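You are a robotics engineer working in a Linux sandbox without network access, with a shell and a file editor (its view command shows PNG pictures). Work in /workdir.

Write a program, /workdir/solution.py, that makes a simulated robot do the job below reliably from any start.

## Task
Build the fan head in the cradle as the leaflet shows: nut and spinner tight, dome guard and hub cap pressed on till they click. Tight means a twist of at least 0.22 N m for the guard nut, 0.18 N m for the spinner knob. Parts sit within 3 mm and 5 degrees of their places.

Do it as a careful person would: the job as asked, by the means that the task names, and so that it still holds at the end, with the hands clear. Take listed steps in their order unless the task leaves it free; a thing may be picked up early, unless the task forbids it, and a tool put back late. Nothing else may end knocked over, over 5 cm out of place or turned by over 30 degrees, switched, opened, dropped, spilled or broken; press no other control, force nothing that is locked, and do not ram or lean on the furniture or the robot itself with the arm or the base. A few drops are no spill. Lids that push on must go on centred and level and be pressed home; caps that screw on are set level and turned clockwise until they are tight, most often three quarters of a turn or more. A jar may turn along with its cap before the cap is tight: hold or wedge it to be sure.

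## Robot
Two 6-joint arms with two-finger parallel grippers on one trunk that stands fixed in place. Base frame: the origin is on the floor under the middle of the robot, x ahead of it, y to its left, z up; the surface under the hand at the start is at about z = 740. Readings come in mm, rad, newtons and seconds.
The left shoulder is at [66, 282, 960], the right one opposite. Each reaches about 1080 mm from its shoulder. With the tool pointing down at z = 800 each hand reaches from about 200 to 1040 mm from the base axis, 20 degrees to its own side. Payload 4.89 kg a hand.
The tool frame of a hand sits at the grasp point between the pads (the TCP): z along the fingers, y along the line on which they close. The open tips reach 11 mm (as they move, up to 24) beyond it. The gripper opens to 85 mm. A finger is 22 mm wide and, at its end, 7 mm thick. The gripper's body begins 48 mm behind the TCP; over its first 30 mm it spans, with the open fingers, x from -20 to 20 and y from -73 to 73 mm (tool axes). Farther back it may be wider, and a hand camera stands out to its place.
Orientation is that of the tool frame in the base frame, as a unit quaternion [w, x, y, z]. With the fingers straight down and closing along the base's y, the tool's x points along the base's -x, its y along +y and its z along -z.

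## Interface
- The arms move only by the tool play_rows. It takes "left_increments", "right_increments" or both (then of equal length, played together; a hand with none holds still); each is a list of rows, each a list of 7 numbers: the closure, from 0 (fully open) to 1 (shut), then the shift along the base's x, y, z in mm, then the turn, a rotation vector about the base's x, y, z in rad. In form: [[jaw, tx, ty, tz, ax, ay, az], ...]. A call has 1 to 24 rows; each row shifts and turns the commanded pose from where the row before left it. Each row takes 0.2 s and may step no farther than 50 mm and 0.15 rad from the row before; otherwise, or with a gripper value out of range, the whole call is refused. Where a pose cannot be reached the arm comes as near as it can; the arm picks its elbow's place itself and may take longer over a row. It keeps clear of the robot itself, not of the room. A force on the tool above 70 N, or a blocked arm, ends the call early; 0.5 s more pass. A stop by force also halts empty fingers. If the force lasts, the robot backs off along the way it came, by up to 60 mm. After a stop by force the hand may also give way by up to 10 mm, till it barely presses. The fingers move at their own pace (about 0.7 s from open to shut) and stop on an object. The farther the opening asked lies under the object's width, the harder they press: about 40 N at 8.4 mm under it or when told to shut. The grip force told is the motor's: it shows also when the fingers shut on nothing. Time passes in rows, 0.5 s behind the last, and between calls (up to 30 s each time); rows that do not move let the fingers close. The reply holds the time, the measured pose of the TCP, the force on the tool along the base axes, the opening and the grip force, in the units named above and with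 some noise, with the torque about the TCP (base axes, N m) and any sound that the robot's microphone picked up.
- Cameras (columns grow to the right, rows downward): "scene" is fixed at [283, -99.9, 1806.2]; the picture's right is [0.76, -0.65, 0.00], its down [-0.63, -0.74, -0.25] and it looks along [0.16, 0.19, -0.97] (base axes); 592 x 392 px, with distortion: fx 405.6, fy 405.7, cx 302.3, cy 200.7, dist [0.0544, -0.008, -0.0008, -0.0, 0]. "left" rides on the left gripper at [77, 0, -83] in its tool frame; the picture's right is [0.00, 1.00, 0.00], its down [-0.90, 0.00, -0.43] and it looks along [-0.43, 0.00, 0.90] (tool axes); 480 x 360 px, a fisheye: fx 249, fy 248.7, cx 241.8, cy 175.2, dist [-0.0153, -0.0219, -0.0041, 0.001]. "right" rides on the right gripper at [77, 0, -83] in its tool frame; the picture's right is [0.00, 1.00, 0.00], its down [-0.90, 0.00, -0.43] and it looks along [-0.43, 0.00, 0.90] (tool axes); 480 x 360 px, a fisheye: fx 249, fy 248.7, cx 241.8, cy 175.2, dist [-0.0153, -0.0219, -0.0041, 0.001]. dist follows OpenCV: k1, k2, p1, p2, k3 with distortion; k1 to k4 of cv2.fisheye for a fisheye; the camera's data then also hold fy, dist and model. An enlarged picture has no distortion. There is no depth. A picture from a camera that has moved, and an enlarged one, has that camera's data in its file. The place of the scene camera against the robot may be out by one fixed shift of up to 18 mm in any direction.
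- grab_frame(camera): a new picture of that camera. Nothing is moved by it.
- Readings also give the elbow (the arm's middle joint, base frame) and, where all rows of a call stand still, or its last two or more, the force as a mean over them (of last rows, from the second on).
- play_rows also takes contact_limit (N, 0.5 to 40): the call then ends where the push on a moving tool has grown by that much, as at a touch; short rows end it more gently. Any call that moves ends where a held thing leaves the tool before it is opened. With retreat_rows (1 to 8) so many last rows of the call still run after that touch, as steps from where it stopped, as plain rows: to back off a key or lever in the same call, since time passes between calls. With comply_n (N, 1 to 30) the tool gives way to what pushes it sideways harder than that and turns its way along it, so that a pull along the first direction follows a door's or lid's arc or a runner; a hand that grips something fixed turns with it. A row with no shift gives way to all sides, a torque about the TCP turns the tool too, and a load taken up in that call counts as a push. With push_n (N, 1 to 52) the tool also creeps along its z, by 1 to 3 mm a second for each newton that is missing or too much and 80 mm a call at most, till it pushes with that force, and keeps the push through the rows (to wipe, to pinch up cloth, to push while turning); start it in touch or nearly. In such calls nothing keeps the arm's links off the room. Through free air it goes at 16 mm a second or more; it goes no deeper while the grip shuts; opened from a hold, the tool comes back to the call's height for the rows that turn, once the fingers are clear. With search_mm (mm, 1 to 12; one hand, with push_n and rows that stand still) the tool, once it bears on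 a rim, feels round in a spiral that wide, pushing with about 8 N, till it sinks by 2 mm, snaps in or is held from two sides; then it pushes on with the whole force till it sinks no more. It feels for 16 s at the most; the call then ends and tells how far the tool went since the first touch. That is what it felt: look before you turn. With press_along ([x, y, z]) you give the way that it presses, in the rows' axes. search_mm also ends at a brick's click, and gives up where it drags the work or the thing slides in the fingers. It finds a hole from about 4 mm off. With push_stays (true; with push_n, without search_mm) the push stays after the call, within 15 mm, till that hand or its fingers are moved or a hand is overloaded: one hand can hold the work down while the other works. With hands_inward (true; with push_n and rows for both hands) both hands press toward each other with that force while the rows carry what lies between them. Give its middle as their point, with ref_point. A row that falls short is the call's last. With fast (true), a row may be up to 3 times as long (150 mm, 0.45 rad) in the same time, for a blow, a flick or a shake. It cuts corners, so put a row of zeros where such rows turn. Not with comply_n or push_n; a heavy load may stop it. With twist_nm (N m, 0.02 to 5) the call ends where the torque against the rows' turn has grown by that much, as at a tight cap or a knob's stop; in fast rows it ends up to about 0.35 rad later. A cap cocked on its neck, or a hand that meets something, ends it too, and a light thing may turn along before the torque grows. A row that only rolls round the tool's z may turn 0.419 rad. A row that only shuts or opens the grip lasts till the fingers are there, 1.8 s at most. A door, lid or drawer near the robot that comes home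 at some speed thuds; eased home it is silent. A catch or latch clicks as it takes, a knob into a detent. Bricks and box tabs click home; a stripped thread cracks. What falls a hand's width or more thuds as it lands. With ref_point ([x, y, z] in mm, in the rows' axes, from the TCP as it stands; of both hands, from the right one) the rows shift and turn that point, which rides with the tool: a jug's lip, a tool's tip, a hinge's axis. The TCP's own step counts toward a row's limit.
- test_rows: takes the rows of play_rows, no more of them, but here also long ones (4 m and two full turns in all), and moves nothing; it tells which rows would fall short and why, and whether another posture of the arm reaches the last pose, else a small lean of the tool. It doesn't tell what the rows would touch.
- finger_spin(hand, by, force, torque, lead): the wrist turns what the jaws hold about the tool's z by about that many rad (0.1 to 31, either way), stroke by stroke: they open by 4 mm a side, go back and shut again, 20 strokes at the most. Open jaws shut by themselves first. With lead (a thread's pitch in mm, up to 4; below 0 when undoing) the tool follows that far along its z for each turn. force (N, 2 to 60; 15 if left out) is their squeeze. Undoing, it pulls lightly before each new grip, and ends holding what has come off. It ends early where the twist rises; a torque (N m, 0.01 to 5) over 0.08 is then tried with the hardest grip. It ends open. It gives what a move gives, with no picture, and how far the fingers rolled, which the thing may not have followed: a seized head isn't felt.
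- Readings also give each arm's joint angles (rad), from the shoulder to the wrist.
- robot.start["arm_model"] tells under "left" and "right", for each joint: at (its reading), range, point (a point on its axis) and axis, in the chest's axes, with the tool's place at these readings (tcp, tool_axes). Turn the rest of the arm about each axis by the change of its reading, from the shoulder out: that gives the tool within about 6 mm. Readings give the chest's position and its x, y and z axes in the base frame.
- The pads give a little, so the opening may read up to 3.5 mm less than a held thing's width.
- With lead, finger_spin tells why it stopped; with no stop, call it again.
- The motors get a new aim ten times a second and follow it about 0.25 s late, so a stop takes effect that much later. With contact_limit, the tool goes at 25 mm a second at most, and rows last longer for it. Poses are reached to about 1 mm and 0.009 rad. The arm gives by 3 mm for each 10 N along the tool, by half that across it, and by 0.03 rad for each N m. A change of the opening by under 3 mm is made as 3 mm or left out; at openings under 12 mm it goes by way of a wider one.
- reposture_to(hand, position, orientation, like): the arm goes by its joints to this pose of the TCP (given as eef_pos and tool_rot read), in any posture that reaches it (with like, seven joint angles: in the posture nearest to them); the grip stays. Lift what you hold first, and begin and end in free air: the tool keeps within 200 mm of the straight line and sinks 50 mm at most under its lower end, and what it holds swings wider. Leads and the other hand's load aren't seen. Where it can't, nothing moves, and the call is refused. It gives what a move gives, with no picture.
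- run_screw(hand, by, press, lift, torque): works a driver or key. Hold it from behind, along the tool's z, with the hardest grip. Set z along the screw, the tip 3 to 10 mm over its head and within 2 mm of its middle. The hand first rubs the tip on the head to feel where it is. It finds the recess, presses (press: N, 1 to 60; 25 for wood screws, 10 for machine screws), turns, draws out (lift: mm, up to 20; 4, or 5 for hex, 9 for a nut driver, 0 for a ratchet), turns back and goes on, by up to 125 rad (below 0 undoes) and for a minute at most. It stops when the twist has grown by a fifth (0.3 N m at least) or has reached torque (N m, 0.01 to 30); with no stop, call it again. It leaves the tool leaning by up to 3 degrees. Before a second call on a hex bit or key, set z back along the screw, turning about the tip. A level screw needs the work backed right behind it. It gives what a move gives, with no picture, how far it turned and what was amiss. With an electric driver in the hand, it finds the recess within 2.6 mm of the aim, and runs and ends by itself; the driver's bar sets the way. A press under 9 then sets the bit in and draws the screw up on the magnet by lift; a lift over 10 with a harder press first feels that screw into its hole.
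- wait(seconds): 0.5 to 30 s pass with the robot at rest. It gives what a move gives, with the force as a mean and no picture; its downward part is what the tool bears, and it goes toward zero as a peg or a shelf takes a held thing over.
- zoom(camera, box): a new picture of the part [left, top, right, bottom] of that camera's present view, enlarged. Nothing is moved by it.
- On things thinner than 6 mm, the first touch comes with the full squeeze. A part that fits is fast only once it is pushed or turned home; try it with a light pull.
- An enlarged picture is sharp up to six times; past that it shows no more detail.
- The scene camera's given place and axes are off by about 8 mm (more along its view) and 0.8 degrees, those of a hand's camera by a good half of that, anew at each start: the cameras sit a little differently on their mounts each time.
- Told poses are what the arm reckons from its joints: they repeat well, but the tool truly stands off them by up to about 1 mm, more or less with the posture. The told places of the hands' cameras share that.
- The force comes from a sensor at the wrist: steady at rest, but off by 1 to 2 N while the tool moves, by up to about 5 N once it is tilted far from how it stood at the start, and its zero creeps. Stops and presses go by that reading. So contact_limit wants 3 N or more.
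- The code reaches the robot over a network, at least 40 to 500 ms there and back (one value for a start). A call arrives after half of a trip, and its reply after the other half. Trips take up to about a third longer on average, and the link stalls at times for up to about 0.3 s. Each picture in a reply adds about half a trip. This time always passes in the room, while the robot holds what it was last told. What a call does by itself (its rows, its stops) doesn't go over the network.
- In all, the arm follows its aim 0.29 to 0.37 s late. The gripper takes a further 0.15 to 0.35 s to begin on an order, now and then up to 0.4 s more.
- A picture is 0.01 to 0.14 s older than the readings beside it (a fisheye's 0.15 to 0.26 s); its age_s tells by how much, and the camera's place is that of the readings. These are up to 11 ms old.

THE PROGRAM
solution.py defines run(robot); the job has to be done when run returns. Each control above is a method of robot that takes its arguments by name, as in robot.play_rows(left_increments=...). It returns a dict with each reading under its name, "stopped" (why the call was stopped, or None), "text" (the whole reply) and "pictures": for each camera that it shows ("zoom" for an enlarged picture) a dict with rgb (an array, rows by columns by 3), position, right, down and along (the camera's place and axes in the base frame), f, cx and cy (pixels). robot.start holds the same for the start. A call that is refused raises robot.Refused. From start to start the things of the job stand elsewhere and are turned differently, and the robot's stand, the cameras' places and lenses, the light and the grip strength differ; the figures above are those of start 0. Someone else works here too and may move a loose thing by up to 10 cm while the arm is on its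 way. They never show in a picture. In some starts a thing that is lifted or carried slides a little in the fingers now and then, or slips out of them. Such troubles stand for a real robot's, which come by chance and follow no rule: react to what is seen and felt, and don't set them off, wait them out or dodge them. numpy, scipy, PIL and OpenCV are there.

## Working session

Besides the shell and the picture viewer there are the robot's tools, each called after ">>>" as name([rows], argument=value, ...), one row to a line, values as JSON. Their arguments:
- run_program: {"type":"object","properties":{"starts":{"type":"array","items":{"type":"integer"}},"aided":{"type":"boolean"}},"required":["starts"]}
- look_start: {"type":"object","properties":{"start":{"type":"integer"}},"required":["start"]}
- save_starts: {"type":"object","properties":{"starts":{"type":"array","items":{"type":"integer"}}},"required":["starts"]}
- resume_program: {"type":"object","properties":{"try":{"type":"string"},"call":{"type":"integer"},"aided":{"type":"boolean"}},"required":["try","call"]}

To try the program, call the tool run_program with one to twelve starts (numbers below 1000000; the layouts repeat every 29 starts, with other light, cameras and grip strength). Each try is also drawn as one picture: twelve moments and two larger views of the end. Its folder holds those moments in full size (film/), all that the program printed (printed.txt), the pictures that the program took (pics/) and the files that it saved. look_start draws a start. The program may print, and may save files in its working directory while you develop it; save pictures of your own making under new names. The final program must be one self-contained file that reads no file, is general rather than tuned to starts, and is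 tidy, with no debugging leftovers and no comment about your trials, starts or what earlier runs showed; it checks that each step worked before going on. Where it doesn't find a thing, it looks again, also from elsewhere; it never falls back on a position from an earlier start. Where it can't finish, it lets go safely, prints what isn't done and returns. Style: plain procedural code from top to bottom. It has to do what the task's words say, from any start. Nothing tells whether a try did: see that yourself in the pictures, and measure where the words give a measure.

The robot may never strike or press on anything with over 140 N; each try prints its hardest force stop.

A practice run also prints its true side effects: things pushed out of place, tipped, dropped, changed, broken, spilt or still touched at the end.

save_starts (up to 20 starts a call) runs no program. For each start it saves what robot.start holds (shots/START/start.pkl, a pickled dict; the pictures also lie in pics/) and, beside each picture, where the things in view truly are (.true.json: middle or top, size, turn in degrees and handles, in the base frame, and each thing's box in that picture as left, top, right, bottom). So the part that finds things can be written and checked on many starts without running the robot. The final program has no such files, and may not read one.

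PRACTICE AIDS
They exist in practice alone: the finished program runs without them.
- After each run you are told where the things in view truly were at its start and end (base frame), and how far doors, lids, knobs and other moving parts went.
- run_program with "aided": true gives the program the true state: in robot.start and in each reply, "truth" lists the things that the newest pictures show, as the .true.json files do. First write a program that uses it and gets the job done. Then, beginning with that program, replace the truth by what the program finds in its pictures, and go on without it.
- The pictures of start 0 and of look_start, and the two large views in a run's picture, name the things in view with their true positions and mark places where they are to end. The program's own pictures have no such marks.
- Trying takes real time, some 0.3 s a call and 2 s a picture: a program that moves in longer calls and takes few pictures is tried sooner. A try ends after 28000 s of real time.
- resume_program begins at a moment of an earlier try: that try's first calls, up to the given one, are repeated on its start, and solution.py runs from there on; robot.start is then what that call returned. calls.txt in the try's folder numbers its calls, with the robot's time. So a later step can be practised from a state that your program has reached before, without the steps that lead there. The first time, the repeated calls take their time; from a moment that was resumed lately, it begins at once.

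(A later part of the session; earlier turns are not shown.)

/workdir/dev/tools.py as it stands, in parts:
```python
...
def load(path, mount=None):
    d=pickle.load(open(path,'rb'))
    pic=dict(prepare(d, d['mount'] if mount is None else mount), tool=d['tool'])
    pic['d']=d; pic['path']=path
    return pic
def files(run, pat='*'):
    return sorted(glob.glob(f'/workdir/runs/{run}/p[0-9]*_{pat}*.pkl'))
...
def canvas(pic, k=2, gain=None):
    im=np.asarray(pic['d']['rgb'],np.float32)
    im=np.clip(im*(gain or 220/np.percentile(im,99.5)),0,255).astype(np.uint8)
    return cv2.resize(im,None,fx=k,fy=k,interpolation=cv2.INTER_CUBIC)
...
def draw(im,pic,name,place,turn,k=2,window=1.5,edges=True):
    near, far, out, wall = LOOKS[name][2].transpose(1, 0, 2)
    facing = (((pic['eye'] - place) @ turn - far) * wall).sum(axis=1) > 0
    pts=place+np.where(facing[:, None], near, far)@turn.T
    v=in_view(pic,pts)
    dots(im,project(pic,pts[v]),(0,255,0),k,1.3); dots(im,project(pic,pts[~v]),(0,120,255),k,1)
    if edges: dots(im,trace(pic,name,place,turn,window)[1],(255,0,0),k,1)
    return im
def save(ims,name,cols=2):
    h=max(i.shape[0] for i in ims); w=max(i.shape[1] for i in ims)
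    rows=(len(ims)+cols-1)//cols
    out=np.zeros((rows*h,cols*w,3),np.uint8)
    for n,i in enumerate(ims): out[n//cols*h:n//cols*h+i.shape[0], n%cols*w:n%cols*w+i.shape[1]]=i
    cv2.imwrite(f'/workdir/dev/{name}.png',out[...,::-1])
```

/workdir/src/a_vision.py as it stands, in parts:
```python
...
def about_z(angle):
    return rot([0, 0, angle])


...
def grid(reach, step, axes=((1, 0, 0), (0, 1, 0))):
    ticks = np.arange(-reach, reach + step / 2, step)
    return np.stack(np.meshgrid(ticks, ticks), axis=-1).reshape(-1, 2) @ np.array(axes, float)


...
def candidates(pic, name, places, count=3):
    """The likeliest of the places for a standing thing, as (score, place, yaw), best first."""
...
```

```bash
cd /workdir && cat src/c_job.py
```

```text
# ---------------------------------------------------------------- finding the cradle and the parts

# Per part, in the leaflet's order: its radius and height; the width at which the fingers hold it,
# their opening before, and the height of their tips on it; the height of its foot over the table
# where it first rests in the fan head, and when it is home; the least score of a true match.
PARTS = {name: dict(zip(('radius', 'height', 'width', 'opening', 'tips', 'rests', 'home', 'score'), values)) for name, values in {
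    'motor': (33, 114, 19.6, 44, 58, 8, 8, 0.75),
    'bowl guard': (84, 39, 3.6, 28, 31, 63, 63, 0.55),
    'guard nut': (21, 13, 39.6, 56, 2, 74, 66, 0.62),
    'impeller': (66, 28, 33.0, 46, 19, 82, 82, 0.52),
    'spinner knob': (14, 16, 25.7, 42, 2, 116, 110, 0.75),
    'dome guard': (85, 58, 43.0, 58, 42, 94, 93, 0.5),
    'hub cap': (18, 12, 35.5, 52, 2, 145, 144, 0.78),
}.items()}
THREADS = {'guard nut': (1.3, 0.42), 'spinner knob': (1.0, 0.34)}  # pitch, and the twist to tighten to
SNAPS = ('dome guard', 'hub cap')
BOWL_RIM = 78.6
done = []


def on_table(xy):
    return np.array([xy[0], xy[1], TABLE])


def apart(a, b):
    return np.linalg.norm((np.asarray(a) - b)[..., :2], axis=-1)


def yaw_of(turn):
    return np.arctan2(turn[1, 0], turn[0, 0])


def find_cradle():
    for hand, x, y in (('right', 480, 0), ('left', 480, 230), ('right', 620, -50), ('left', 620, 230), ('right', 420, -230)):
        travel(hand, upright(x, y, TABLE + 360))
        for score, place, yaw in candidates(look(hand), 'cradle', on_table((x, y)) + grid(330, 3), 1):
            if score > 0.8:
                return place, yaw
    raise RuntimeError('the cradle was not found')


def calibrate(hand, place, yaw):
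    """Works out the camera's mount and the cradle's pose for this hand from several views of the cradle."""
    pics = []
    for dx, dy, height, heading in ((0, 0, 150, 1.5), (0, 0, 150, -1.5), (0, 50, 240, -0.7), (-70, -40, 200, 0), (50, 0, 145, 0), (0, 0, 145, 0)):
        pose = upright(*(place + [dx, dy, height]), heading)
        move(hand, pose) if pics else travel(hand, pose)
        pics.append(look(hand, place + 20 * UP, 70))
        score, seen, yaw = candidates(pics[-1], 'cradle', place + grid(24, 2), 1)[0]
        pics[-1]['seen'] = (score, seen)
    pics = [pic for pic in pics if pic['seen'][0] > 0.7]
    if len(pics) < 4:
        raise RuntimeError('the cradle could not be measured')
    place, turn = np.mean([pic['seen'][1] for pic in pics], axis=0), about_z(yaw)
    place, turn, share, mount[hand] = refine_mount(pics, place, turn)
    note('calibrated', hand, place, np.degrees(yaw_of(turn)), share, mount[hand] * [1, 1, 1, 1e3, 1e3, 1e3])  #DEV
    if share < 0.5:
        raise RuntimeError('the cradle could not be measured')
    axis[hand] = place
    places['cradle'] = place, yaw_of(turn)


def refine_mount(pics, place, turn):
    """Fits the mount first to where each picture shows the cradle, then to the cradle's edges."""
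    rows, misses = [], []
    for pic in pics:
        seen = pic['seen'][1] + 25 * UP
        ray = (seen - pic['eye']) / (seen - pic['eye'])[2]
        rows.append(np.hstack([np.eye(2), -(np.eye(3) - np.outer(ray, UP))[:2] @ pic['axes']]))
        misses.append((seen - place)[:2])
    x = np.linalg.lstsq(np.vstack(rows + [np.diag([0, 0, 0.2, 0.2, 0.2])]), np.concatenate(misses + [np.zeros(5)]), rcond=None)[0]
    shift = np.array([*x[2:], 0, 0, 0])
    place, turn, share, rest = refine([remount(pic, shift) for pic in pics], 'cradle', place + [*x[:2], 0], turn,
                                      [5, 5, 0, 0, 0, 0.05, 3, 3, 3, 0.005, 0.005, 0.005])
    return place, turn, share, shift + rest


def taken(name):
    """The discs of table that the cradle and the other loose parts cover, as (place, radius)."""
    return [(places[other][0], PARTS[other]['radius'] if other in PARTS else 41) for other in places if other != name]


def open_places(name, around, reach):
    points = on_table(around) + grid(reach, 3)
    for place, radius in taken(name):
        points = points[apart(points, place) > 0.8 * radius + 0.3 * PARTS[name]['radius']]
    return points


def survey_views(hand, offsets, yaw=0.0):
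    pics = []
    for offset in offsets:
        x, y = places['cradle'][0][:2] + offset
        pose = upright(max(x, 330), y, TABLE + 360, yaw)
        move(hand, pose) if pics else travel(hand, pose)
        pics.append(look(hand))
    return pics


def identify(pics, names):
    """Notes the places of those parts that show well in all the pictures that have them in view."""
    for name in sorted(names, key=lambda n: -PARTS[n]['radius']):
        places.pop(name, None)
        rated = []
        for pic in pics:
            for _, place, yaw in candidates(pic, name, open_places(name, pic['tool'][0], 330)):
                outline = place + LOOKS[name][2][:, 1] @ about_z(yaw).T
                scores = [best_near(view, name, place, yaw)[0] for view in pics if in_view(view, outline).mean() > 0.9]
                if scores:
                    rated.append(((max(scores) + np.mean(scores)) / 2, place, yaw))
        rated.sort(key=lambda r: -r[0])
        if rated and rated[0][0] > PARTS[name]['score']:
            places[name] = rated[0][1:]
        note('identify', name, rated[0], [round(r[0], 2) for r in rated if apart(r[1], rated[0][1]) > 15][:1])  #DEV


def survey(names):
    """Looks over the table for parts, and again from other stations for those still missing."""
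    for right, left, yaw in ((((100, -170), (-120, -170), (-120, 90)), ((100, 90), (100, 350), (-120, 350)), 0.0),
                             (((0, -300), (-180, -300), (-180, -30), (40, -30)), ((150, 220), (0, 480), (-150, 480), (-150, 220)), 0.6)):
        identify(survey_views('right', right, -yaw) + survey_views('left', left, yaw), names)
        names = [name for name in names if name not in places]
        if not names:
            return
    raise RuntimeError('not found: ' + ', '.join(names))


def sight(hand, name):
    """Measures a loose part at its noted place; gives how far it lies from there, or None if it doesn't show."""
    part, before = PARTS[name], places[name][0]
    pic = look(hand, before + min(part['height'], 50) / 2 * UP, part['radius'] + 24)
    guesses = [places[name]] + [found[1:] for found in candidates(pic, name, before + grid(12, 3), 2)]
    fits = [refine([pic], name, place, about_z(yaw), [2, 2, 0, 0, 0, 0.05 * LOOKS[name][1]]) for place, yaw in guesses]
    place, turn, share, _ = max(fits, key=lambda fit: fit[2])
    note('sight', name, place, round(np.degrees(yaw_of(turn)), 1), [round(float(f[2]), 2) for f in fits])  #DEV
    if share < 0.5:
        return None
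    places[name] = place, yaw_of(turn)
    return apart(place, before)


def find_again(hand, name):
    """Looks for a part round where it last was, and then over the whole table."""
    around = places[name][0] - places['cradle'][0]
    identify(survey_views(hand, [around[:2] + offset for offset in ((60, 50), (0, -50))]), [name])
    if name not in places:
        survey([name])


# ---------------------------------------------------------------- picking up and putting down

def obstacles(name, built):
    """Upright cylinders (place, radius, top) that stand for all but the named part."""
    centre, yaw = places['cradle']
    things = [(centre, 39, 32)] + [(centre + about_z(yaw) @ [x, y, 0], 20, 8) for x in (-30, 0, 30) for y in (-30, 0, 30)]
    things += [(centre, radius, top) for part, radius, top in (('motor', 33, 63), ('motor', 10, 122), ('bowl guard', 85, 102),
                                                               ('dome guard', 70, 125), ('dome guard', 50, 151)) if part in built]
    return things + [(places[other][0], PARTS[other]['radius'], PARTS[other]['height']) for other in PARTS if other in places and other != name]


def clearance(pose, opening, things):
    """The least room between the open hand at a pose and the things."""
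    tip, gap = finger_reach(opening), opening / 2
    shape = [(x, s * y, z) for s in (-1, 1) for half, y, z in ((11, gap, tip), (11, gap + 8, tip), (11, gap + 14, tip - 12), (14, gap + 26, tip - 28),
                                                               (20, gap + 36, -35), (20, 73, -48), (20, 36, -48), (20, 0, -48), (40, 25, -80))
             for x in (-half, 0, half)] + [(x, y, -62) for x in (55, 80, 105) for y in (-22, 0, 22)]
    points = pose[:3] + np.array(shape) @ orientation(pose).T
    return min(np.maximum(apart(points, place) - radius, points[:, 2] - TABLE - top).min() for place, radius, top in things)


def grasps(name, place, built):
    """The poses in which a hand could take a part, as (room, pose), the handiest first."""
    part, things = PARTS[name], obstacles(name, built)
    options = []
    for yaw in np.radians(np.arange(-170, 171, 10)):
        for offset in (BOWL_RIM, -BOWL_RIM) if name == 'bowl guard' else (0,):
            pose = upright(*(place + about_z(yaw) @ [0, offset, part['tips'] + finger_reach(part['width'])]), yaw)
            room = clearance(pose, part['opening'], things)
            options.append((min(room, 12) - 2 * abs(yaw) - 0.01 * apart(pose[:3], axis['left']), room, pose))
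    return [option[1:] for option in sorted(options, key=lambda option: -option[0])]


def holding(hand, name):
    return abs(width(hand) - PARTS[name]['width']) < 3.5 and width(hand) > 1.2


def pick(name):
    """Takes a part from the table; gives the hand, and the part's place and turn in the tool's frame."""
    part, avoided = PARTS[name], []
    for _ in range(8):
        place = places[name][0]
        hand = 'left' if place[1] > 0 else 'right'
        jaw[hand] = closure(part['opening'] + 20)
        travel(hand, upright(max(place[0] - 15, 330), place[1], TABLE + 250))
        if sight(hand, name) is None:
            find_again(hand, name)
            continue
        options = [pose for room, pose in grasps(name, places[name][0], done) if room > 2 and all(abs(pose[5] - yaw) > 0.5 for yaw in avoided)]
        lift = np.array([0, 0, part['height'] - part['tips'] + 14, 0, 0, 0])
        pose = next((pose for pose in options if reachable(hand, upright(*pose[:2], TABLE + 200, pose[5]), pose)), None)
        if pose is None:
            raise RuntimeError(f'there is no room for the hand at the {name}')
        place = places[name][0]
        jaw[hand] = closure(part['opening'])
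        travel(hand, pose + lift + [0, 0, 30, 0, 0, 0])
        moved = sight(hand, name) if lower(hand, pose + lift) else None
        if moved is None or moved > 3:
            continue
        pose[:2] += (places[name][0] - place)[:2]
        move(hand, pose + lift)
        if not lower(hand, pose) and measured(hand)[2] > pose[2] + 2.5:
            avoided.append(pose[5])
            continue
        grip(hand, 0)
        if holding(hand, name):
            tool = measured(hand)
            place, yaw = places.pop(name)
            watch(hand, name)  #DEV
            return hand, (place - tool[:3]) @ orientation(tool), orientation(tool).T @ about_z(yaw)
        grip(hand, part['opening'])
    raise RuntimeError(f'the {name} could not be picked up')


def in_hand(hand, name, offset, turn):
    """Measures anew where a held part sits in the tool's frame."""
    part, (channel, _, outline) = PARTS[name], LOOKS[name]
    tool = measured(hand)
    axes = orientation(tool)
    place, turned = tool[:3] + axes @ offset, axes @ turn
    pic = look(hand, place + min(part['height'], 50) / 2 * UP, part['radius'] * 1.1 + 18)
    outline = outline[in_view(pic, place + outline[:, 1] @ turned.T)]
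    shifts = grid(8, 0.5, axes.T[[0, 2]])
    scores = match(pic, channel, outline, place + shifts, turned, 0.8) - 0.01 * np.linalg.norm(shifts, axis=1)
    kept = refine([pic], name, place, turned, [0.7, 1, 0.7, 0.015, 0.015, 0.03 * LOOKS[name][1]], axes)
    slid = refine([pic], name, place + shifts[scores.argmax()], turned, [4, 1, 4, 0.02, 0.05, 0.03 * LOOKS[name][1]], axes)
    place, turned, share, _ = slid if slid[2] > kept[2] + 0.12 else kept
    note('in hand', name, 'was', offset, 'now', (place - tool[:3]) @ axes, 'shares', kept[2], slid[2],  #DEV
         'tilt', np.degrees(turned[:2, 2]), 'yaw', np.degrees(yaw_of(turned)), 'at', place)  #DEV
    return (place - tool[:3]) @ axes, axes.T @ turned


def pose_for(name, offset, turn, place, yaw):
    """The tool's pose, at about that yaw, that stands a held part upright at a place."""
    part_yaw = yaw_of(about_z(yaw) @ DOWN @ turn)
    if name == 'motor':
        part_yaw += (places['cradle'][1] - part_yaw + np.pi / 4) % (np.pi / 2) - np.pi / 4
    axes = about_z(part_yaw) @ turn.T
    return pose_of(place - axes @ offset, axes, yaw)


def carry(hand, name, offset, turn, place, yaw):
    """Carries a held part to a place in the air, clear of all on the way; tells whether it is still held."""
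    radius, centre = PARTS[name]['radius'], places['cradle'][0]
    tool = aim[hand]
    start = on_table(tool[:3] + orientation(tool) @ offset)
    room = max([r for at, r, top in obstacles(name, done) if apart(at, centre) < 1]) + radius + 10
    aside = on_table(centre + (start - centre) * max(1, room / apart(start, centre)))
    if apart(aside, start) > 1 and done:
        move(hand, tool + [0, 0, 14, 0, 0, 0])
        move(hand, tool + [*(aside - start)[:2], 14, 0, 0, 0])
    else:
        aside = start
    way = np.linspace(aside, place, 30)
    tops = [top for at, r, top in obstacles(name, done) if apart(way, at).min() < r + radius + (100 if top > 60 else 20)]
    height = max(place[2], TABLE + max(tops, default=0) + 15)
    move(hand, tool + [*(aside - start)[:2], height - TABLE, 0, 0, 0])
    if holding(hand, name):
        move(hand, pose_for(name, offset, turn, np.array([*place[:2], height]), yaw))
    if holding(hand, name) and height > place[2] + 1:
        move(hand, pose_for(name, offset, turn, place, yaw))
    return holding(hand, name)


def free_spot(name):
    """A place among the parts where this one can be reached once the guards are on."""
    centre, radius = places['cradle'][0], PARTS[name]['radius']
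    rims = [place[:2] + r * np.array([np.cos(a), np.sin(a)]) for place, r in taken(None) for a in np.arange(0, 6.28, 0.4)]
    hull = cv2.convexHull(np.float32(rims))
    spots = centre + grid(400, 10)
    spots = spots[apart(spots, centre) > 170]
    room = np.min([apart(spots, place) - r for place, r in taken(name)], axis=0) - radius
    inside = np.array([cv2.pointPolygonTest(hull, (float(x), float(y)), True) for x, y, _ in spots]) - radius
    merit = 10 * np.minimum(room, 35) + 20 * np.minimum(inside, 5) - apart(spots, places[name][0]) - 2 * np.maximum(320 - spots[:, 0], 0)
    return spots[merit.argmax()]


def set_down(hand, name, offset, turn, spot, yaw):
    """Stands a held part on the table."""
    places[name] = spot, 0.0
    if carry(hand, name, offset, turn, spot + 20 * UP, yaw):
        lower(hand, pose_for(name, offset, turn, spot - 3 * UP, yaw))
    watch(None, None)  #DEV
    grip(hand, PARTS[name]['opening'])
    rise(hand, TABLE + 200)


def make_room():
    """Moves aside the parts that no hand could reach once the guards overhang the cradle."""
    names = list(PARTS)
    for name in names[2:]:
        if max(room for room, pose in grasps(name, places[name][0], names[:names.index(name)]) if abs(pose[5]) < 2) < 12:
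            spot = free_spot(name)
            note('moving', name, 'from', places[name][0], 'to', spot)  #DEV
            hand, offset, turn = pick(name)
            options = [pose for room, pose in grasps(name, spot, done)]
            set_down(hand, name, offset, turn, spot, options[0][5])


# ---------------------------------------------------------------- building

def seat(hand, name, offset, turn):
    """Lowers a held part onto the fan head till it rests where it should; tells whether it does."""
    part = PARTS[name]
    clear = max([32] + [PARTS[other]['home'] + PARTS[other]['height'] for other in done]) + 6
    if not carry(hand, name, offset, turn, axis[hand] + (clear + 14) * UP, 0.0):
        return False
    hops = [(0, 0)] * 2 + [r * np.array([np.cos(a), np.sin(a)]) for r, n in ((1.8, 6), (3.6, 10)) for a in np.arange(n) * 2 * np.pi / n]
    for k, hop in enumerate(hops):
        target = axis[hand] + [*hop, 0]
        if k % 6 < 2:
            offset, turn = in_hand(hand, name, offset, turn)
        move(hand, pose_for(name, offset, turn, target + clear * UP, 0.0))
        lower(hand, pose_for(name, offset, turn, target + (part['rests'] - 4) * UP, 0.0))
        if not holding(hand, name):
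            return False
        tool = measured(hand)
        foot = (tool[:3] + orientation(tool) @ offset)[2] - TABLE
        note('seat', name, hop, 'foot', round(foot, 1), 'of', part['rests'], 'at', tool[:3] + orientation(tool) @ offset - axis[hand], 'F', reading[hand + '_ft_force'], reading[hand + '_ft_torque'])  #DEV
        if foot < part['rests'] + 2.2:
            return True
        rise(hand, tool[2] + clear + 8 - foot)
    return False


def tighten(hand, name):
    """Screws a part down till the twist is reached."""
    part, (pitch, twist) = PARTS[name], THREADS[name]
    for _ in range(6):
        move(hand, upright(*axis[hand][:2], TABLE + part['home'] + 5 + finger_reach(part['width'])))
        call('finger_spin', hand=hand, by=5 * np.pi, force=15, torque=twist, lead=pitch)
        aim[hand], jaw[hand] = measured(hand), closure(width(hand))
        note('spin', reading['text'][reading['text'].find('fingers rolled'):].replace('\n', '; '), aim[hand])  #DEV
        if 'torque asked for' in reading['text']:
            return True
    return False


def press(hand, name):
    """Presses a part with the finger tips on its top till it clicks."""
    top = TABLE + PARTS[name]['rests'] + (51 if name == 'dome guard' else 12) + finger_reach(18)
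    rise(hand, top + 14)
    grip(hand, 18)
    move(hand, upright(*axis[hand][:2], top + 10))
    lower(hand, upright(*axis[hand][:2], top - 4))
    clicked = False
    for force in (20, 32, 44):
        push(hand, force)
        note('press', force, reading.get('heard'), aim[hand], reading[hand + '_ft_force'])  #DEV
        clicked = bool(reading.get('heard'))
        if clicked:
            break
    move(hand, aim[hand] + [0, 0, 40, 0, 0, 0])
    return clicked


def inspect(hand, name, height):
    """Checks in a picture that a part sits on the axis at that height, and takes the axis from it."""
    part = PARTS[name]
    top = max(PARTS[other]['home'] + PARTS[other]['height'] for other in done + [name])
    rise(hand, TABLE + top + 45)
    jaw[hand] = 0.0
    move(hand, upright(*axis[hand][:2], TABLE + top + 45))
    grip(hand, 85)
    place = axis[hand] + height * UP
    pic = look(hand, place + min(part['height'], 50) / 2 * UP, part['radius'] + 20)
    yaw = candidates(pic, name, place + grid(2, 2), 1)[0][2]
    seen, turn, share, _ = refine([pic], name, place, about_z(yaw), [1, 1, 3, 0.02, 0.02, 0.05 * LOOKS[name][1]])
    note('inspect', name, seen - place, np.degrees(turn[:2, 2]), share)  #DEV
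    if apart(seen, place) > 2.5 or abs(seen - place)[2] > 2.5 or share < 0.4:
        return False
    return True


def install(name):
    part = PARTS[name]
    for _ in range(3):
        before = places[name]
        hand, offset, turn = pick(name)
        if seat(hand, name, offset, turn):
            break
        if holding(hand, name):
            raise RuntimeError(f'the {name} would not go on')
        places[name] = before
        grip(hand, part['opening'])
    else:
        raise RuntimeError(f'the {name} slipped out of the fingers')
    watch(None, None)  #DEV
    grip(hand, part['width'] + 12)
    if name in THREADS and not tighten(hand, name):
        raise RuntimeError(f'the {name} did not get tight')
    if name in SNAPS and not press(hand, name):
        raise RuntimeError(f'the {name} did not click')
    if not inspect(hand, name, part['home']):
        note('INSPECTION FAILED', name)  #DEV
    done.append(name)


def run(the_robot):
    global robot
    robot = the_robot
    reading.update(robot.start)
    for hand in PARK:
        aim[hand], jaw[hand], mount[hand] = measured(hand), 0.0, np.zeros(6)
    try:
        place, yaw = find_cradle()
        for hand in ('left', 'right'):
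            calibrate(hand, place, yaw)
        survey(list(PARTS))
        make_room()
        for name in PARTS:
            install(name)
    except RuntimeError as trouble:
        print(f'Stopped: {trouble}. Not done: ' + ', '.join(name for name in PARTS if name not in done))
    for hand in PARK:
        rise(hand, TABLE + 250)
```

```bash
cd /workdir && cat dev/tools.py dev/v8.py dev/v9.py dev/lg.sh; ls runs; ls runs/026_start1 | head -50; nproc
```

```text
import sys, glob, pickle, os
import numpy as np, cv2
np.set_printoptions(precision=2, suppress=True, linewidth=200)
exec(open('/workdir/src/a_vision.py').read())
exec(open('/workdir/src/b_robot.py').read())
exec(open('/workdir/src/c_job.py').read())
def note(*w): print(*w)
NAMES={'motor': 'fan motor', 'impeller': 'fan impeller'}
def load(path, mount=None):
    d=pickle.load(open(path,'rb'))
    pic=dict(prepare(d, d['mount'] if mount is None else mount), tool=d['tool'])
    pic['d']=d; pic['path']=path
    return pic
def files(run, pat='*'):
    return sorted(glob.glob(f'/workdir/runs/{run}/p[0-9]*_{pat}*.pkl'))
def truth_of(pic, name):
    t=pic['d']['truth'].get(NAMES.get(name,name))
    if t is None: return None
    return np.array([*t['centre'][:2], t['foot_top_z'][0]]), np.radians(t['yaw']), t['tilt']
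def canvas(pic, k=2, gain=None):
    im=np.asarray(pic['d']['rgb'],np.float32)
    im=np.clip(im*(gain or 220/np.percentile(im,99.5)),0,255).astype(np.uint8)
    return cv2.resize(im,None,fx=k,fy=k,interpolation=cv2.INTER_CUBIC)
def dots(im, px, col, k=2, r=1):
    for p in px:
        if np.isfinite(p).all() and abs(p).max()<5000:
            cv2.circle(im,(int(((p[0]+.5)*k-.5)*16),int(((p[1]+.5)*k-.5)*16)),int(r*16),col,-1,cv2.LINE_AA,4)
def draw(im,pic,name,place,turn,k=2,window=1.5,edges=True):
    near, far, out, wall = LOOKS[name][2].transpose(1, 0, 2)
    facing = (((pic['eye'] - place) @ turn - far) * wall).sum(axis=1) > 0
    pts=place+np.where(facing[:, None], near, far)@turn.T
    v=in_view(pic,pts)
    dots(im,project(pic,pts[v]),(0,255,0),k,1.3); dots(im,project(pic,pts[~v]),(0,120,255),k,1)
    if edges: dots(im,trace(pic,name,place,turn,window)[1],(255,0,0),k,1)
    return im
def save(ims,name,cols=2):
    h=max(i.shape[0] for i in ims); w=max(i.shape[1] for i in ims)
    rows=(len(ims)+cols-1)//cols
    out=np.zeros((rows*h,cols*w,3),np.uint8)
    for n,i in enumerate(ims): out[n//cols*h:n//cols*h+i.shape[0], n%cols*w:n%cols*w+i.shape[1]]=i
    cv2.imwrite(f'/workdir/dev/{name}.png',out[...,::-1])
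exec(open('/workdir/dev/pf.py').read())
run=sys.argv[1]; h=sys.argv[2]
fs=files(run); cal=[f for f in fs if 'calibrate' in f]
cal=cal[:6] if h=='l' else cal[6:12]
m=[load(f)['d']['mount'] for f in fs[13:19] if load(f)['d']['hand'][0]==h][0]
line=[l for l in open(f'/workdir/runs/{run}/log.txt') if 'calibrated '+h in l][0]
import re
v=[float(x) for x in re.findall(r'-?\d+\.?\d*',line)]
par=dict(X=v[1],Y=v[2],W=v[4]); par.update({h+a:x for a,x in zip('xyzabc',m*[1,1,1,1e3,1e3,1e3])})
O=LOOKS['cradle'][2]
fn=lambda p:(O,np.array([p['X'],p['Y'],740]),about_z(np.radians(p['W'])))
items=[(raw(f),'dark',fn) for f in cal]
print(par)
overlay(par,items,'m1',3,2,.65)
free=list(par)
pr=jitter(par,items,.4); pr.update({h+a:(0,8) for a in 'abc'})
par=pfit(par,free+[k for k in pr if '/' in k],items,(1.5,.8,.6),pr)
print(np.array([par[k] for k in pr if '/' in k]).reshape(-1,3).T)
exec(open('/workdir/dev/pf.py').read())
for run,h in (('026_start6','r'),('026_start7','r'),('026_start3','r')):
    fs=files(run); cal=[f for f in fs if 'calibrate' in f]
    cal=cal[:6] if h=='l' else cal[6:12]
    pics=[load(f) for f in cal]
    place=pics[0]['d']['state']['place']; yaw=0
    for p in pics:
        s,seen,yaw=candidates(p,'cradle',place+grid(24,2),1)[0]; p['seen']=(s,seen)
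        a,t,sh,_=refine([p],'cradle',seen,about_z(yaw),[2,2,6,0,0,.05])
        print(round(s,2),seen,np.degrees(yaw),'|',a,round(sh,2),p['tool'][0], p['d']['mount'])
    place=np.mean([p['seen'][1] for p in pics],axis=0)
    print(refine_mount(pics,place,about_z(yaw)))
#!/bin/bash
# short log: lg.sh run_dir [pattern to drop]
sed 's/np.float[0-9]*//g' /workdir/runs/$1/log.txt | awk '/ sight /{s=$0; getline t; if (t !~ /TRUE/) print t; next} {print}' | grep -v "identify\|${2:-zzzz}" | sed 's/  */ /g' | cut -c1-170
003_start0
004_start0
005_start0
006_start0
007_start0
008_start0
009_start0
010_start0
011_start0
012_start0
013_start0
014_start0
015_start0
016_start0
017_start0
018_start0
019_start0
020_start0
021_start0
022_start29
022_start30
022_start31
022_start32
022_start33
022_start34
022_start35
022_start36
022_start37
022_start38
022_start39
022_start40
023_start0
024_start0
025_start0
025_start1
026_start1
026_start2
026_start3
026_start4
026_start5
026_start6
026_start7
026_start8
calls.txt
film
film.png
log.txt
p001_find_cradle_.pkl
p002_calibrate_.pkl
p003_calibrate_.pkl
p004_calibrate_.pkl
p005_calibrate_.pkl
p006_calibrate_.pkl
p007_calibrate_.pkl
p008_calibrate_.pkl
p009_calibrate_.pkl
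p010_calibrate_.pkl
p011_calibrate_.pkl
p012_calibrate_.pkl
p013_calibrate_.pkl
p014_survey_views_.pkl
p015_survey_views_.pkl
p016_survey_views_.pkl
p017_survey_views_.pkl
p018_survey_views_.pkl
p019_survey_views_.pkl
p020_sight_guard.pkl
p021_sight_guard.pkl
p022_sight_hub.pkl
p023_sight_hub.pkl
p024_sight_hub.pkl
p025_survey_views_.pkl
p026_survey_views_.pkl
p027_sight_hub.pkl
p028_sight_hub.pkl
p029_sight_motor.pkl
p030_sight_motor.pkl
p031_in_hand_motor.pkl
p032_in_hand_motor.pkl
p033_in_hand_motor.pkl
p034_in_hand_motor.pkl
p035_in_hand_motor.pkl
p036_in_hand_motor.pkl
pics
printed.txt
solution.py
2
```

```bash
cd /workdir && for s in 1 2 3 4 5 6 7 8; do grep -h calibrated runs/026_start$s/log.txt; done; cat runs/026_start4/log.txt | cut -c1-220 | head -90
```

```text
[  39.0] calibrated left [540.64 -29.72 740.  ] 0.16 0.85 [-1.47  4.09  2.29  2.62  3.59  1.99]
[  67.3] calibrated right [540.77 -30.12 740.  ] -0.0 0.74 [-1.43  0.24  7.54  3.77  9.02  3.95]
[  43.5] calibrated left [539.02  69.12 740.  ] -0.03 0.98 [-1.55  2.13 -1.31  3.18  4.93 -0.2 ]
[  77.9] calibrated right [540.49  68.5  740.  ] 0.02 0.85 [ -4.29   1.34  -3.87 -10.06   7.8   -2.66]
[  43.5] calibrated left [589.29 120.95 740.  ] -0.14 0.99 [ 4.23 -0.44 -1.08  2.51 -1.13 -9.27]
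[  78.4] calibrated right [589.42 120.7  740.  ] 0.02 0.98 [ 2.89  1.04  9.67  0.42 -0.22  1.57]
[  36.4] calibrated left [439.27  70.13 740.  ] 0.11 0.96 [ 1.79  1.81  0.65  0.69 -1.14  5.34]
[  65.0] calibrated right [440.51  69.63 740.  ] -0.13 0.97 [-4.67 -2.65  4.92 -3.38  0.54  6.51]
[  42.5] calibrated left [439.03 171.04 740.  ] -0.1 0.97 [-1.36  0.16 -4.17 -3.94  4.88 -1.69]
[  76.1] calibrated right [440.23 170.88 740.  ] 0.1 1.0 [  7.82 -10.1   -2.86  -3.75  -1.99  -2.06]
[  38.6] calibrated left [540.48 -30.95 740.  ] -0.16 0.93 [-1.3   3.84  6.15 -9.14  7.56  9.81]
[  67.7] calibrated right [541.93 -31.69 740.  ] -0.19 0.75 [-1.45 -1.49  9.8  -2.48  2.61 -5.55]
[  35.8] calibrated left [439.15  21.23 740.  ] -0.19 0.96 [ 3.51  8.31  5.27  3.45 -1.76  9.17]
[  63.2] calibrated right [440.22  20.25 740.  ] -0.08 0.8 [ -1.44  -0.59  -1.22 -12.41  11.28   2.3 ]
[  37.6] calibrated left [491.35  70.6  740.  ] -0.41 0.82 [-1.08 -2.66  1.01 -1.32 10.01  3.37]
[  67.0] calibrated right [490.16  70.03 740.  ] 0.17 0.97 [-1.05 -0.96  7.44 -4.25 -7.89 -7.27]
[  36.4] calibrated left [439.27  70.13 740.  ] 0.11 0.96 [ 1.79  1.81  0.65  0.69 -1.14  5.34]
[  65.0] calibrated right [440.51  69.63 740.  ] -0.13 0.97 [-4.67 -2.65  4.92 -3.38  0.54  6.51]
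[  92.7] identify dome guard (np.float32(0.9772762), array([ 531.3, -133.7,  740. ]), np.float64(0.0)) [np.float32(0.23)]
[  92.7] identify bowl guard (np.float32(0.99089384), array([465.7, 222.4, 740. ]), np.float64(0.0)) [np.float32(0.23)]
[  92.7] identify impeller (np.float32(0.9511509), array([287.3,   7. , 740. ]), np.float64(0.13962634015954636)) [np.float32(0.39)]
[  92.7] identify motor (np.float32(0.9880041), array([268.6, 279.6, 740. ]), np.float64(1.3962634015954636)) [np.float32(0.49)]
[  92.7] identify guard nut (np.float32(0.90314925), array([354.7, 396.3, 740. ]), np.float64(0.0)) [np.float32(0.53)]
[  92.7] identify hub cap (np.float32(0.97092736), array([409.3,  -4.8, 740. ]), np.float64(0.0)) [np.float32(0.61)]
[  92.7] identify spinner knob (np.float32(0.9540374), array([545.9,  75.4, 740. ]), np.float64(0.0)) [np.float32(0.63)]
[  92.7] moving spinner knob from [545.9  75.4 740. ] to [ 400.51 -100.37  740.  ]
[ 106.6] sight spinner knob [546.05  76.16 740.  ] 0.0 [1.0, 1.0, 0.5]
            TRUE ([547.0, 76.0], [740.0, 756.0], 'tilt', 0, 'yaw', 139.0)
[ 115.2] sight spinner knob [545.82  76.31 740.  ] 0.0 [1.0, 1.0, 0.58]
            TRUE ([547.0, 76.0], [740.0, 756.0], 'tilt', 0, 'yaw', 139.0)
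[ 123.2]    HELD spinner knob [ -0.6   0.   17.9   0.  140. ] tool [545.4  77.  788.9   0.   -0.    0. ] w 25.6
[ 132.9] moving hub cap from [409.3  -4.8 740. ] to [330.51 199.63 740.  ]
[ 146.0] sight hub cap [411.26  -3.17 740.  ] 0.0 [0.97, 0.97, 0.23]
            TRUE ([411.0, -3.0], [740.0, 752.0], 'tilt', 0, 'yaw', -18.0)
[ 156.4] sight hub cap [410.97  -4.05 740.  ] 0.0 [0.82, 0.82, 0.2]
            TRUE ([411.0, -3.0], [740.0, 752.0], 'tilt', 0, 'yaw', -18.0)
[ 162.7]    MOVED hub cap [411.  -3. 746.   0.] -> [403.  -3. 746.   0.] [740.0, 752.0]
[ 164.6]    HELD hub cap [  2.47   0.23  19.8    1.   -70.9 ] tool [410.4   -4.   893.8    0.    -0.     1.05] w 35.6
[ 187.8] sight motor [268.52 281.58 740.  ] 78.7 [0.77, 1.0, 0.52]
            TRUE ([269.0, 282.0], [740.0, 854.0], 'tilt', 0, 'yaw', -101.0)
[ 196.0] sight motor [268.59 281.68 740.  ] 79.1 [1.0, 1.0, 0.58]
            TRUE ([269.0, 282.0], [740.0, 854.0], 'tilt', 0, 'yaw', -101.0)
[ 208.3]    HELD fan motor [   0.    -0.2   25.3    0.  -101. ] tool [268.  282.2 876.3   0.   -0.    0. ] w 19.2
[ 210.8]    HELD fan motor [   0.32   -0.25   29.1     0.   -101.55] tool [439.4   70.2  876.1    0.     0.     0.18] w 19.2
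[ 212.0] in hand motor was [ 0.21 -0.48 82.6 ] now [-0.88 -0.1  85.49] shares 0.69 0.82 tilt [-1.58  0.06] yaw 89.48 at [440.01  70.67 789.51]
            TRUE ([439.0, 70.0], [788.0, 903.0], 'tilt', 0, 'yaw', -91.0)
[ 217.0] seat motor (0, 0) foot 9.2 of 8 at [-0.06 -0.21  9.23] F [0.0, -0.1, -3.0] [0.0, 0.02, 0.03]
[ 222.1] inspect motor [-0.09 -0.02  0.8 ] [ 0.27 -0.14] 0.9
            TRUE ([440.0, 70.0], [748.0, 862.0], 'tilt', 0, 'yaw', -90.0)
[ 227.3] sight bowl guard [465.79 222.59 740.  ] 0.0 [0.95, 0.95, 0.27]
            TRUE ([467.0, 223.0], [740.0, 779.0], 'tilt', 0, 'yaw', -17.0)
[ 236.4] sight bowl guard [465.75 222.35 740.  ] 0.0 [0.85, 0.85, 0.12]
            TRUE ([467.0, 223.0], [740.0, 779.0], 'tilt', 0, 'yaw', -17.0)
[ 243.7]    HELD bowl guard [  0.27  78.19  36.51   0.   -26.21] tool [479.2  145.1  937.5   -0.     0.     0.18] w 3.6
[ 245.6] in hand bowl guard was [-0.32 78.75 55.51] now [ 1.27 78.35 55.67] shares 0.85 0.88 tilt [-0.11 -0.32] yaw -10.1 at [437.89  69.76 882.48]
            TRUE ([439.0, 70.0], [882.0, 922.0], 'tilt', 0, 'yaw', -26.0)
[ 254.4]    HELD bowl guard [  0.2   78.6   33.23   2.   -27.  ] tool [440.2   -8.4  856.7   -0.01  -0.     0.  ] w 3.6
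[ 254.4] seat bowl guard (0, 0) foot 60.6 of 63 at [-0.34 -0.52 60.56] F [0.1, 0.0, -0.1] [-0.01, 0.02, 0.02]
[ 259.5] inspect bowl guard [0.05 0.62 0.2 ] [-0.14  0.01] 0.82
            TRUE ([440.0, 71.0], [803.0, 842.0], 'tilt', 0, 'yaw', -26.0)
[ 265.6] sight guard nut [355.54 396.35 740.  ] 0.0 [0.93, 0.93, 0.56]
            TRUE ([356.0, 397.0], [740.0, 753.0], 'tilt', 0, 'yaw', 43.0)
[ 274.0] sight guard nut [355.22 396.76 740.  ] 0.0 [0.81, 0.69, 0.59]
            TRUE ([356.0, 397.0], [740.0, 753.0], 'tilt', 0, 'yaw', 43.0)
[ 281.6]    HELD guard nut [-1.56  0.14 17.9   0.   43.11] tool [355.4 396.9 906.9  -0.   -0.   -0. ] w 38.7
[ 284.5] in hand guard nut was [-0.28 -0.09 24.3 ] now [-0.97  0.74 24.42] shares 0.97 0.97 tilt [0.12 0.05] yaw -0.0 at [439.52  70.28 882.18]
            TRUE ([440.0, 70.0], [882.0, 895.0], 'tilt', 0, 'yaw', 43.0)
[ 291.1] seat guard nut (0, 0) foot 78.5 of 74 at [ 0.25 -0.35 78.48] F [0.2, 0.1, -0.1] [0.01, 0.0, 0.02]
[ 292.6] in hand guard nut was [-0.97  0.74 24.42] now [-0.97  0.24 24.78] shares 0.95 0.96 tilt [-0.27  0.13] yaw 0.57 at [439.21  69.95 875.82]
            TRUE ([439.0, 69.0], [876.0, 889.0], 'tilt', 0, 'yaw', 43.0)
[ 299.3] seat guard nut (0, 0) foot 77.4 of 74 at [ 0.59 -0.09 77.42] F [0.3, 0.6, 0.7] [-0.03, 0.01, 0.02]
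[ 307.4] seat guard nut [1.8 0. ] foot 77.7 of 74 at [ 1.49  0.01 77.72] F [-0.2, 0.0, 0.3] [0.0, 0.02, 0.02]
[ 315.5] seat guard nut [0.9  1.56] foot 77.3 of 74 at [ 1.24  1.7  77.32] F [-0.2, -0.2, -0.2] [0.02, -0.01, 0.01]
[ 323.6] seat guard nut [-0.9   1.56] foot 77.8 of 74 at [-0.11  1.01 77.82] F [0.9, -0.2, 0.4] [0.05, 0.07, 0.02]
[ 331.5] seat guard nut [-1.8  0. ] foot 79.5 of 74 at [-2.01 -0.19 79.52] F [0.0, -0.4, 1.0] [0.01, 0.04, 0.01]
[ 333.0] in hand guard nut was [-0.97  0.24 24.78] now [-1.27  0.35 24.71] shares 0.99 0.97 tilt [ 0.01 -0.04] yaw 0.0 at [436.77  70.75 875.68]
            TRUE ([437.0, 70.0], [876.0, 889.0], 'tilt', 0, 'yaw', 43.0)
[ 339.7] seat guard nut [-0.9  -1.56] foot 79.2 of 74 at [-0.4  -0.88 79.18] F [0.1, -0.2, -0.1] [0.05, 0.0, 0.02]
[ 341.2] in hand guard nut was [-1.27  0.35 24.71] now [-1.4   0.23 24.8 ] shares 0.93 0.95 tilt [-0.16 -0.12] yaw -0.0 at [438.1   68.92 875.9 ]
            TRUE ([438.0, 69.0], [876.0, 889.0], 'tilt', 0, 'yaw', 43.0)
[ 347.9] seat guard nut [ 0.9  -1.56] foot 79.0 of 74 at [ 0.43 -1.51 78.99] F [0.2, 0.1, 0.2] [0.04, -0.01, 0.03]
[ 355.8] seat guard nut [3.6 0. ] foot 78.8 of 74 at [ 3.08  0.19 78.8 ] F [-0.4, 0.1, 0.2] [-0.02, 0.04, 0.04]
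[ 363.8] seat guard nut [2.91 2.12] foot 78.8 of 74 at [ 3.23  1.59 78.8 ] F [-0.1, -0.5, -0.1] [0.03, 0.03, 0.04]
[ 371.6] seat guard nut [1.11 3.42] foot 79.6 of 74 at [ 1.43  3.49 79.59] F [0.1, -0.8, -0.1] [0.04, 0.01, 0.02]
[ 379.4] seat guard nut [-1.11  3.42] foot 79.5 of 74 at [-0.97  3.19 79.5 ] F [0.1, -0.4, 0.2] [0.05, 0.03, 0.03]
[ 380.9] in hand guard nut was [-1.4   0.23 24.8 ] now [-1.43  0.54 24.84] shares 0.97 1.0 tilt [-0.11 -0.09] yaw 0.11 at [437.88  73.64 875.95]
            TRUE ([438.0, 73.0], [876.0, 889.0], 'tilt', 0, 'yaw', 43.0)
[ 387.5] seat guard nut [-2.91  2.12] foot 79.5 of 74 at [-3.24  2.41 79.45] F [-0.3, -0.4, 0.2] [0.04, -0.03, 0.03]
[ 388.9] in hand guard nut was [-1.43  0.54 24.84] now [-1.38  0.4  24.78] shares 0.95 0.95 tilt [-0.25 -0.09] yaw 0.11 at [435.84  72.4  875.91]
            TRUE ([436.0, 72.0], [876.0, 889.0], 'tilt', 0, 'yaw', 43.0)
[ 395.5] seat guard nut [-3.6  0. ] foot 79.6 of 74 at [-3.59 -0.04 79.61] F [0.2, -0.1, 0.3] [0.01, 0.05, 0.03]
[ 403.3] seat guard nut [-2.91 -2.12] foot 79.7 of 74 at [-2.79 -2.14 79.71] F [0.2, -0.3, 0.5] [0.01, 0.02, 0.03]
[ 411.1] seat guard nut [-1.11 -3.42] foot 79.7 of 74 at [-0.99 -3.74 79.71] F [-0.1, -0.2, 0.2] [0.02, 0.0, 0.02]
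[ 419.0] seat guard nut [ 1.11 -3.42] foot 79.6 of 74 at [ 1.56 -3.44 79.61] F [0.0, -0.8, 0.4] [0.09, 0.01, 0.02]
[ 426.8] seat guard nut [ 2.91 -2.12] foot 79.8 of 74 at [ 2.96 -2.09 79.8 ] F [-0.6, -0.3, 0.6] [0.03, -0.04, 0.04]
[ 431.3] END ['motor', 'bowl guard'] 9.88
```

```bash
cd /workdir && python3 dev/v9.py 2>&1 | cut -c1-200; cat > dev/v10.py <<'E'
exec(open('/workdir/dev/tools.py').read())
ims=[]
for run,h in (('026_start6','r'),):
    fs=files(run); cal=[f for f in fs if 'calibrate' in f]
    cal=cal[:6] if h=='l' else cal[6:12]
    pics=[load(f) for f in cal]
    place=pics[0]['d']['state']['place']; yaw=0
    for p in pics:
        s,seen,yaw=candidates(p,'cradle',place+grid(24,2),1)[0]
        ims.append(draw(canvas(p,1),p,'cradle',seen,about_z(yaw),k=1,edges=False))
save(ims,'m1',3)
E
python3 dev/v10.py
```

```text
0.94 [540.8 -37.6 740. ] -2.0 | [540.65 -39.88 748.78] 0.76 [541.  -30.7 890.4] [0. 0. 0. 0. 0. 0.]
0.91 [540.  -31.6 740. ] 0.0 | [540.   -28.28 749.23] 0.96 [540.9 -30.9 890.6] [0. 0. 0. 0. 0. 0.]
1.0 [540. -32. 740.] 0.0 | [538.68 -28.66 749.07] 1.0 [540.3  18.6 979.7] [0. 0. 0. 0. 0. 0.]
0.93 [544.  -29.6 740. ] -2.0 | [538.72 -31.09 749.07] 1.0 [471.3 -71.5 939.4] [0. 0. 0. 0. 0. 0.]
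0.86 [539.6 -32.8 740. ] 0.0 | [538.59 -31.7  749.05] 0.72 [591.3 -30.9 884.9] [0. 0. 0. 0. 0. 0.]
0.92 [542.  -30.8 740. ] -2.0 | [538.71 -30.6  748.98] 0.94 [541.7 -31.  885. ] [0. 0. 0. 0. 0. 0.]
(array([541.93, -31.69, 740.  ]), array([[ 1.,  0.,  0.],
       [-0.,  1.,  0.],
       [ 0.,  0.,  1.]]), np.float64(0.75), array([-1.45, -1.49,  9.8 , -0.  ,  0.  , -0.01]))
0.95 [440.2  11.4 740. ] 0.0 | [441.25  12.44 738.82] 0.78 [435.4  16.2 890.7] [0. 0. 0. 0. 0. 0.]
1.0 [437.8  22.6 740. ] -2.0 | [437.7   21.79 738.15] 0.99 [435.5  16.2 890. ] [0. 0. 0. 0. 0. 0.]
1.0 [435.8  20.2 740. ] 0.0 | [435.91  20.3  738.23] 1.0 [435.1  67.  980.2] [0. 0. 0. 0. 0. 0.]
1.0 [435.8  17.4 740. ] 0.0 | [438.06  18.37 736.74] 1.0 [365.9 -22.9 940.3] [0. 0. 0. 0. 0. 0.]
0.99 [437.4  18.6 740. ] 0.0 | [438.87  19.24 738.35] 0.9 [486.2  16.9 885.2] [0. 0. 0. 0. 0. 0.]
0.97 [439.   20.2 740. ] 0.0 | [438.75  19.09 737.74] 0.99 [436.2  16.8 885.4] [0. 0. 0. 0. 0. 0.]
(array([440.22,  20.25, 740.  ]), array([[ 1.,  0.,  0.],
       [-0.,  1.,  0.],
       [ 0.,  0.,  1.]]), np.float64(0.7958333333333333), array([-1.44, -0.59, -1.22, -0.01,  0.01,  0.  ]))
0.92 [592.  118.4 740. ] 0.0 | [591.96 115.37 748.55] 0.96 [588.4 119.6 889.9] [0. 0. 0. 0. 0. 0.]
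0.87 [586.8 122.  740. ] 0.0 | [586.16 125.49 748.4 ] 0.99 [588.1 120.  890. ] [0. 0. 0. 0. 0. 0.]
0.99 [585.2 118.8 740. ] 0.0 | [583.81 121.71 748.43] 1.0 [588.3 169.3 980.2] [0. 0. 0. 0. 0. 0.]
0.87 [589.2 118.4 740. ] -2.0 | [584.28 117.85 748.5 ] 1.0 [517.9  79.7 940. ] [0. 0. 0. 0. 0. 0.]
0.89 [586.  117.2 740. ] 0.0 | [584.57 117.72 748.43] 1.0 [638.1 119.4 884.3] [0. 0. 0. 0. 0. 0.]
0.86 [587.2 118.  740. ] 0.0 | [584.18 117.86 748.25] 0.94 [588.3 119.9 885. ] [0. 0. 0. 0. 0. 0.]
(array([589.42, 120.7 , 740.  ]), array([[ 1., -0.,  0.],
       [ 0.,  1.,  0.],
       [ 0.,  0.,  1.]]), np.float64(0.9833333333333333), array([ 2.89,  1.04,  9.67,  0.  , -0.  ,  0.  ]))
```

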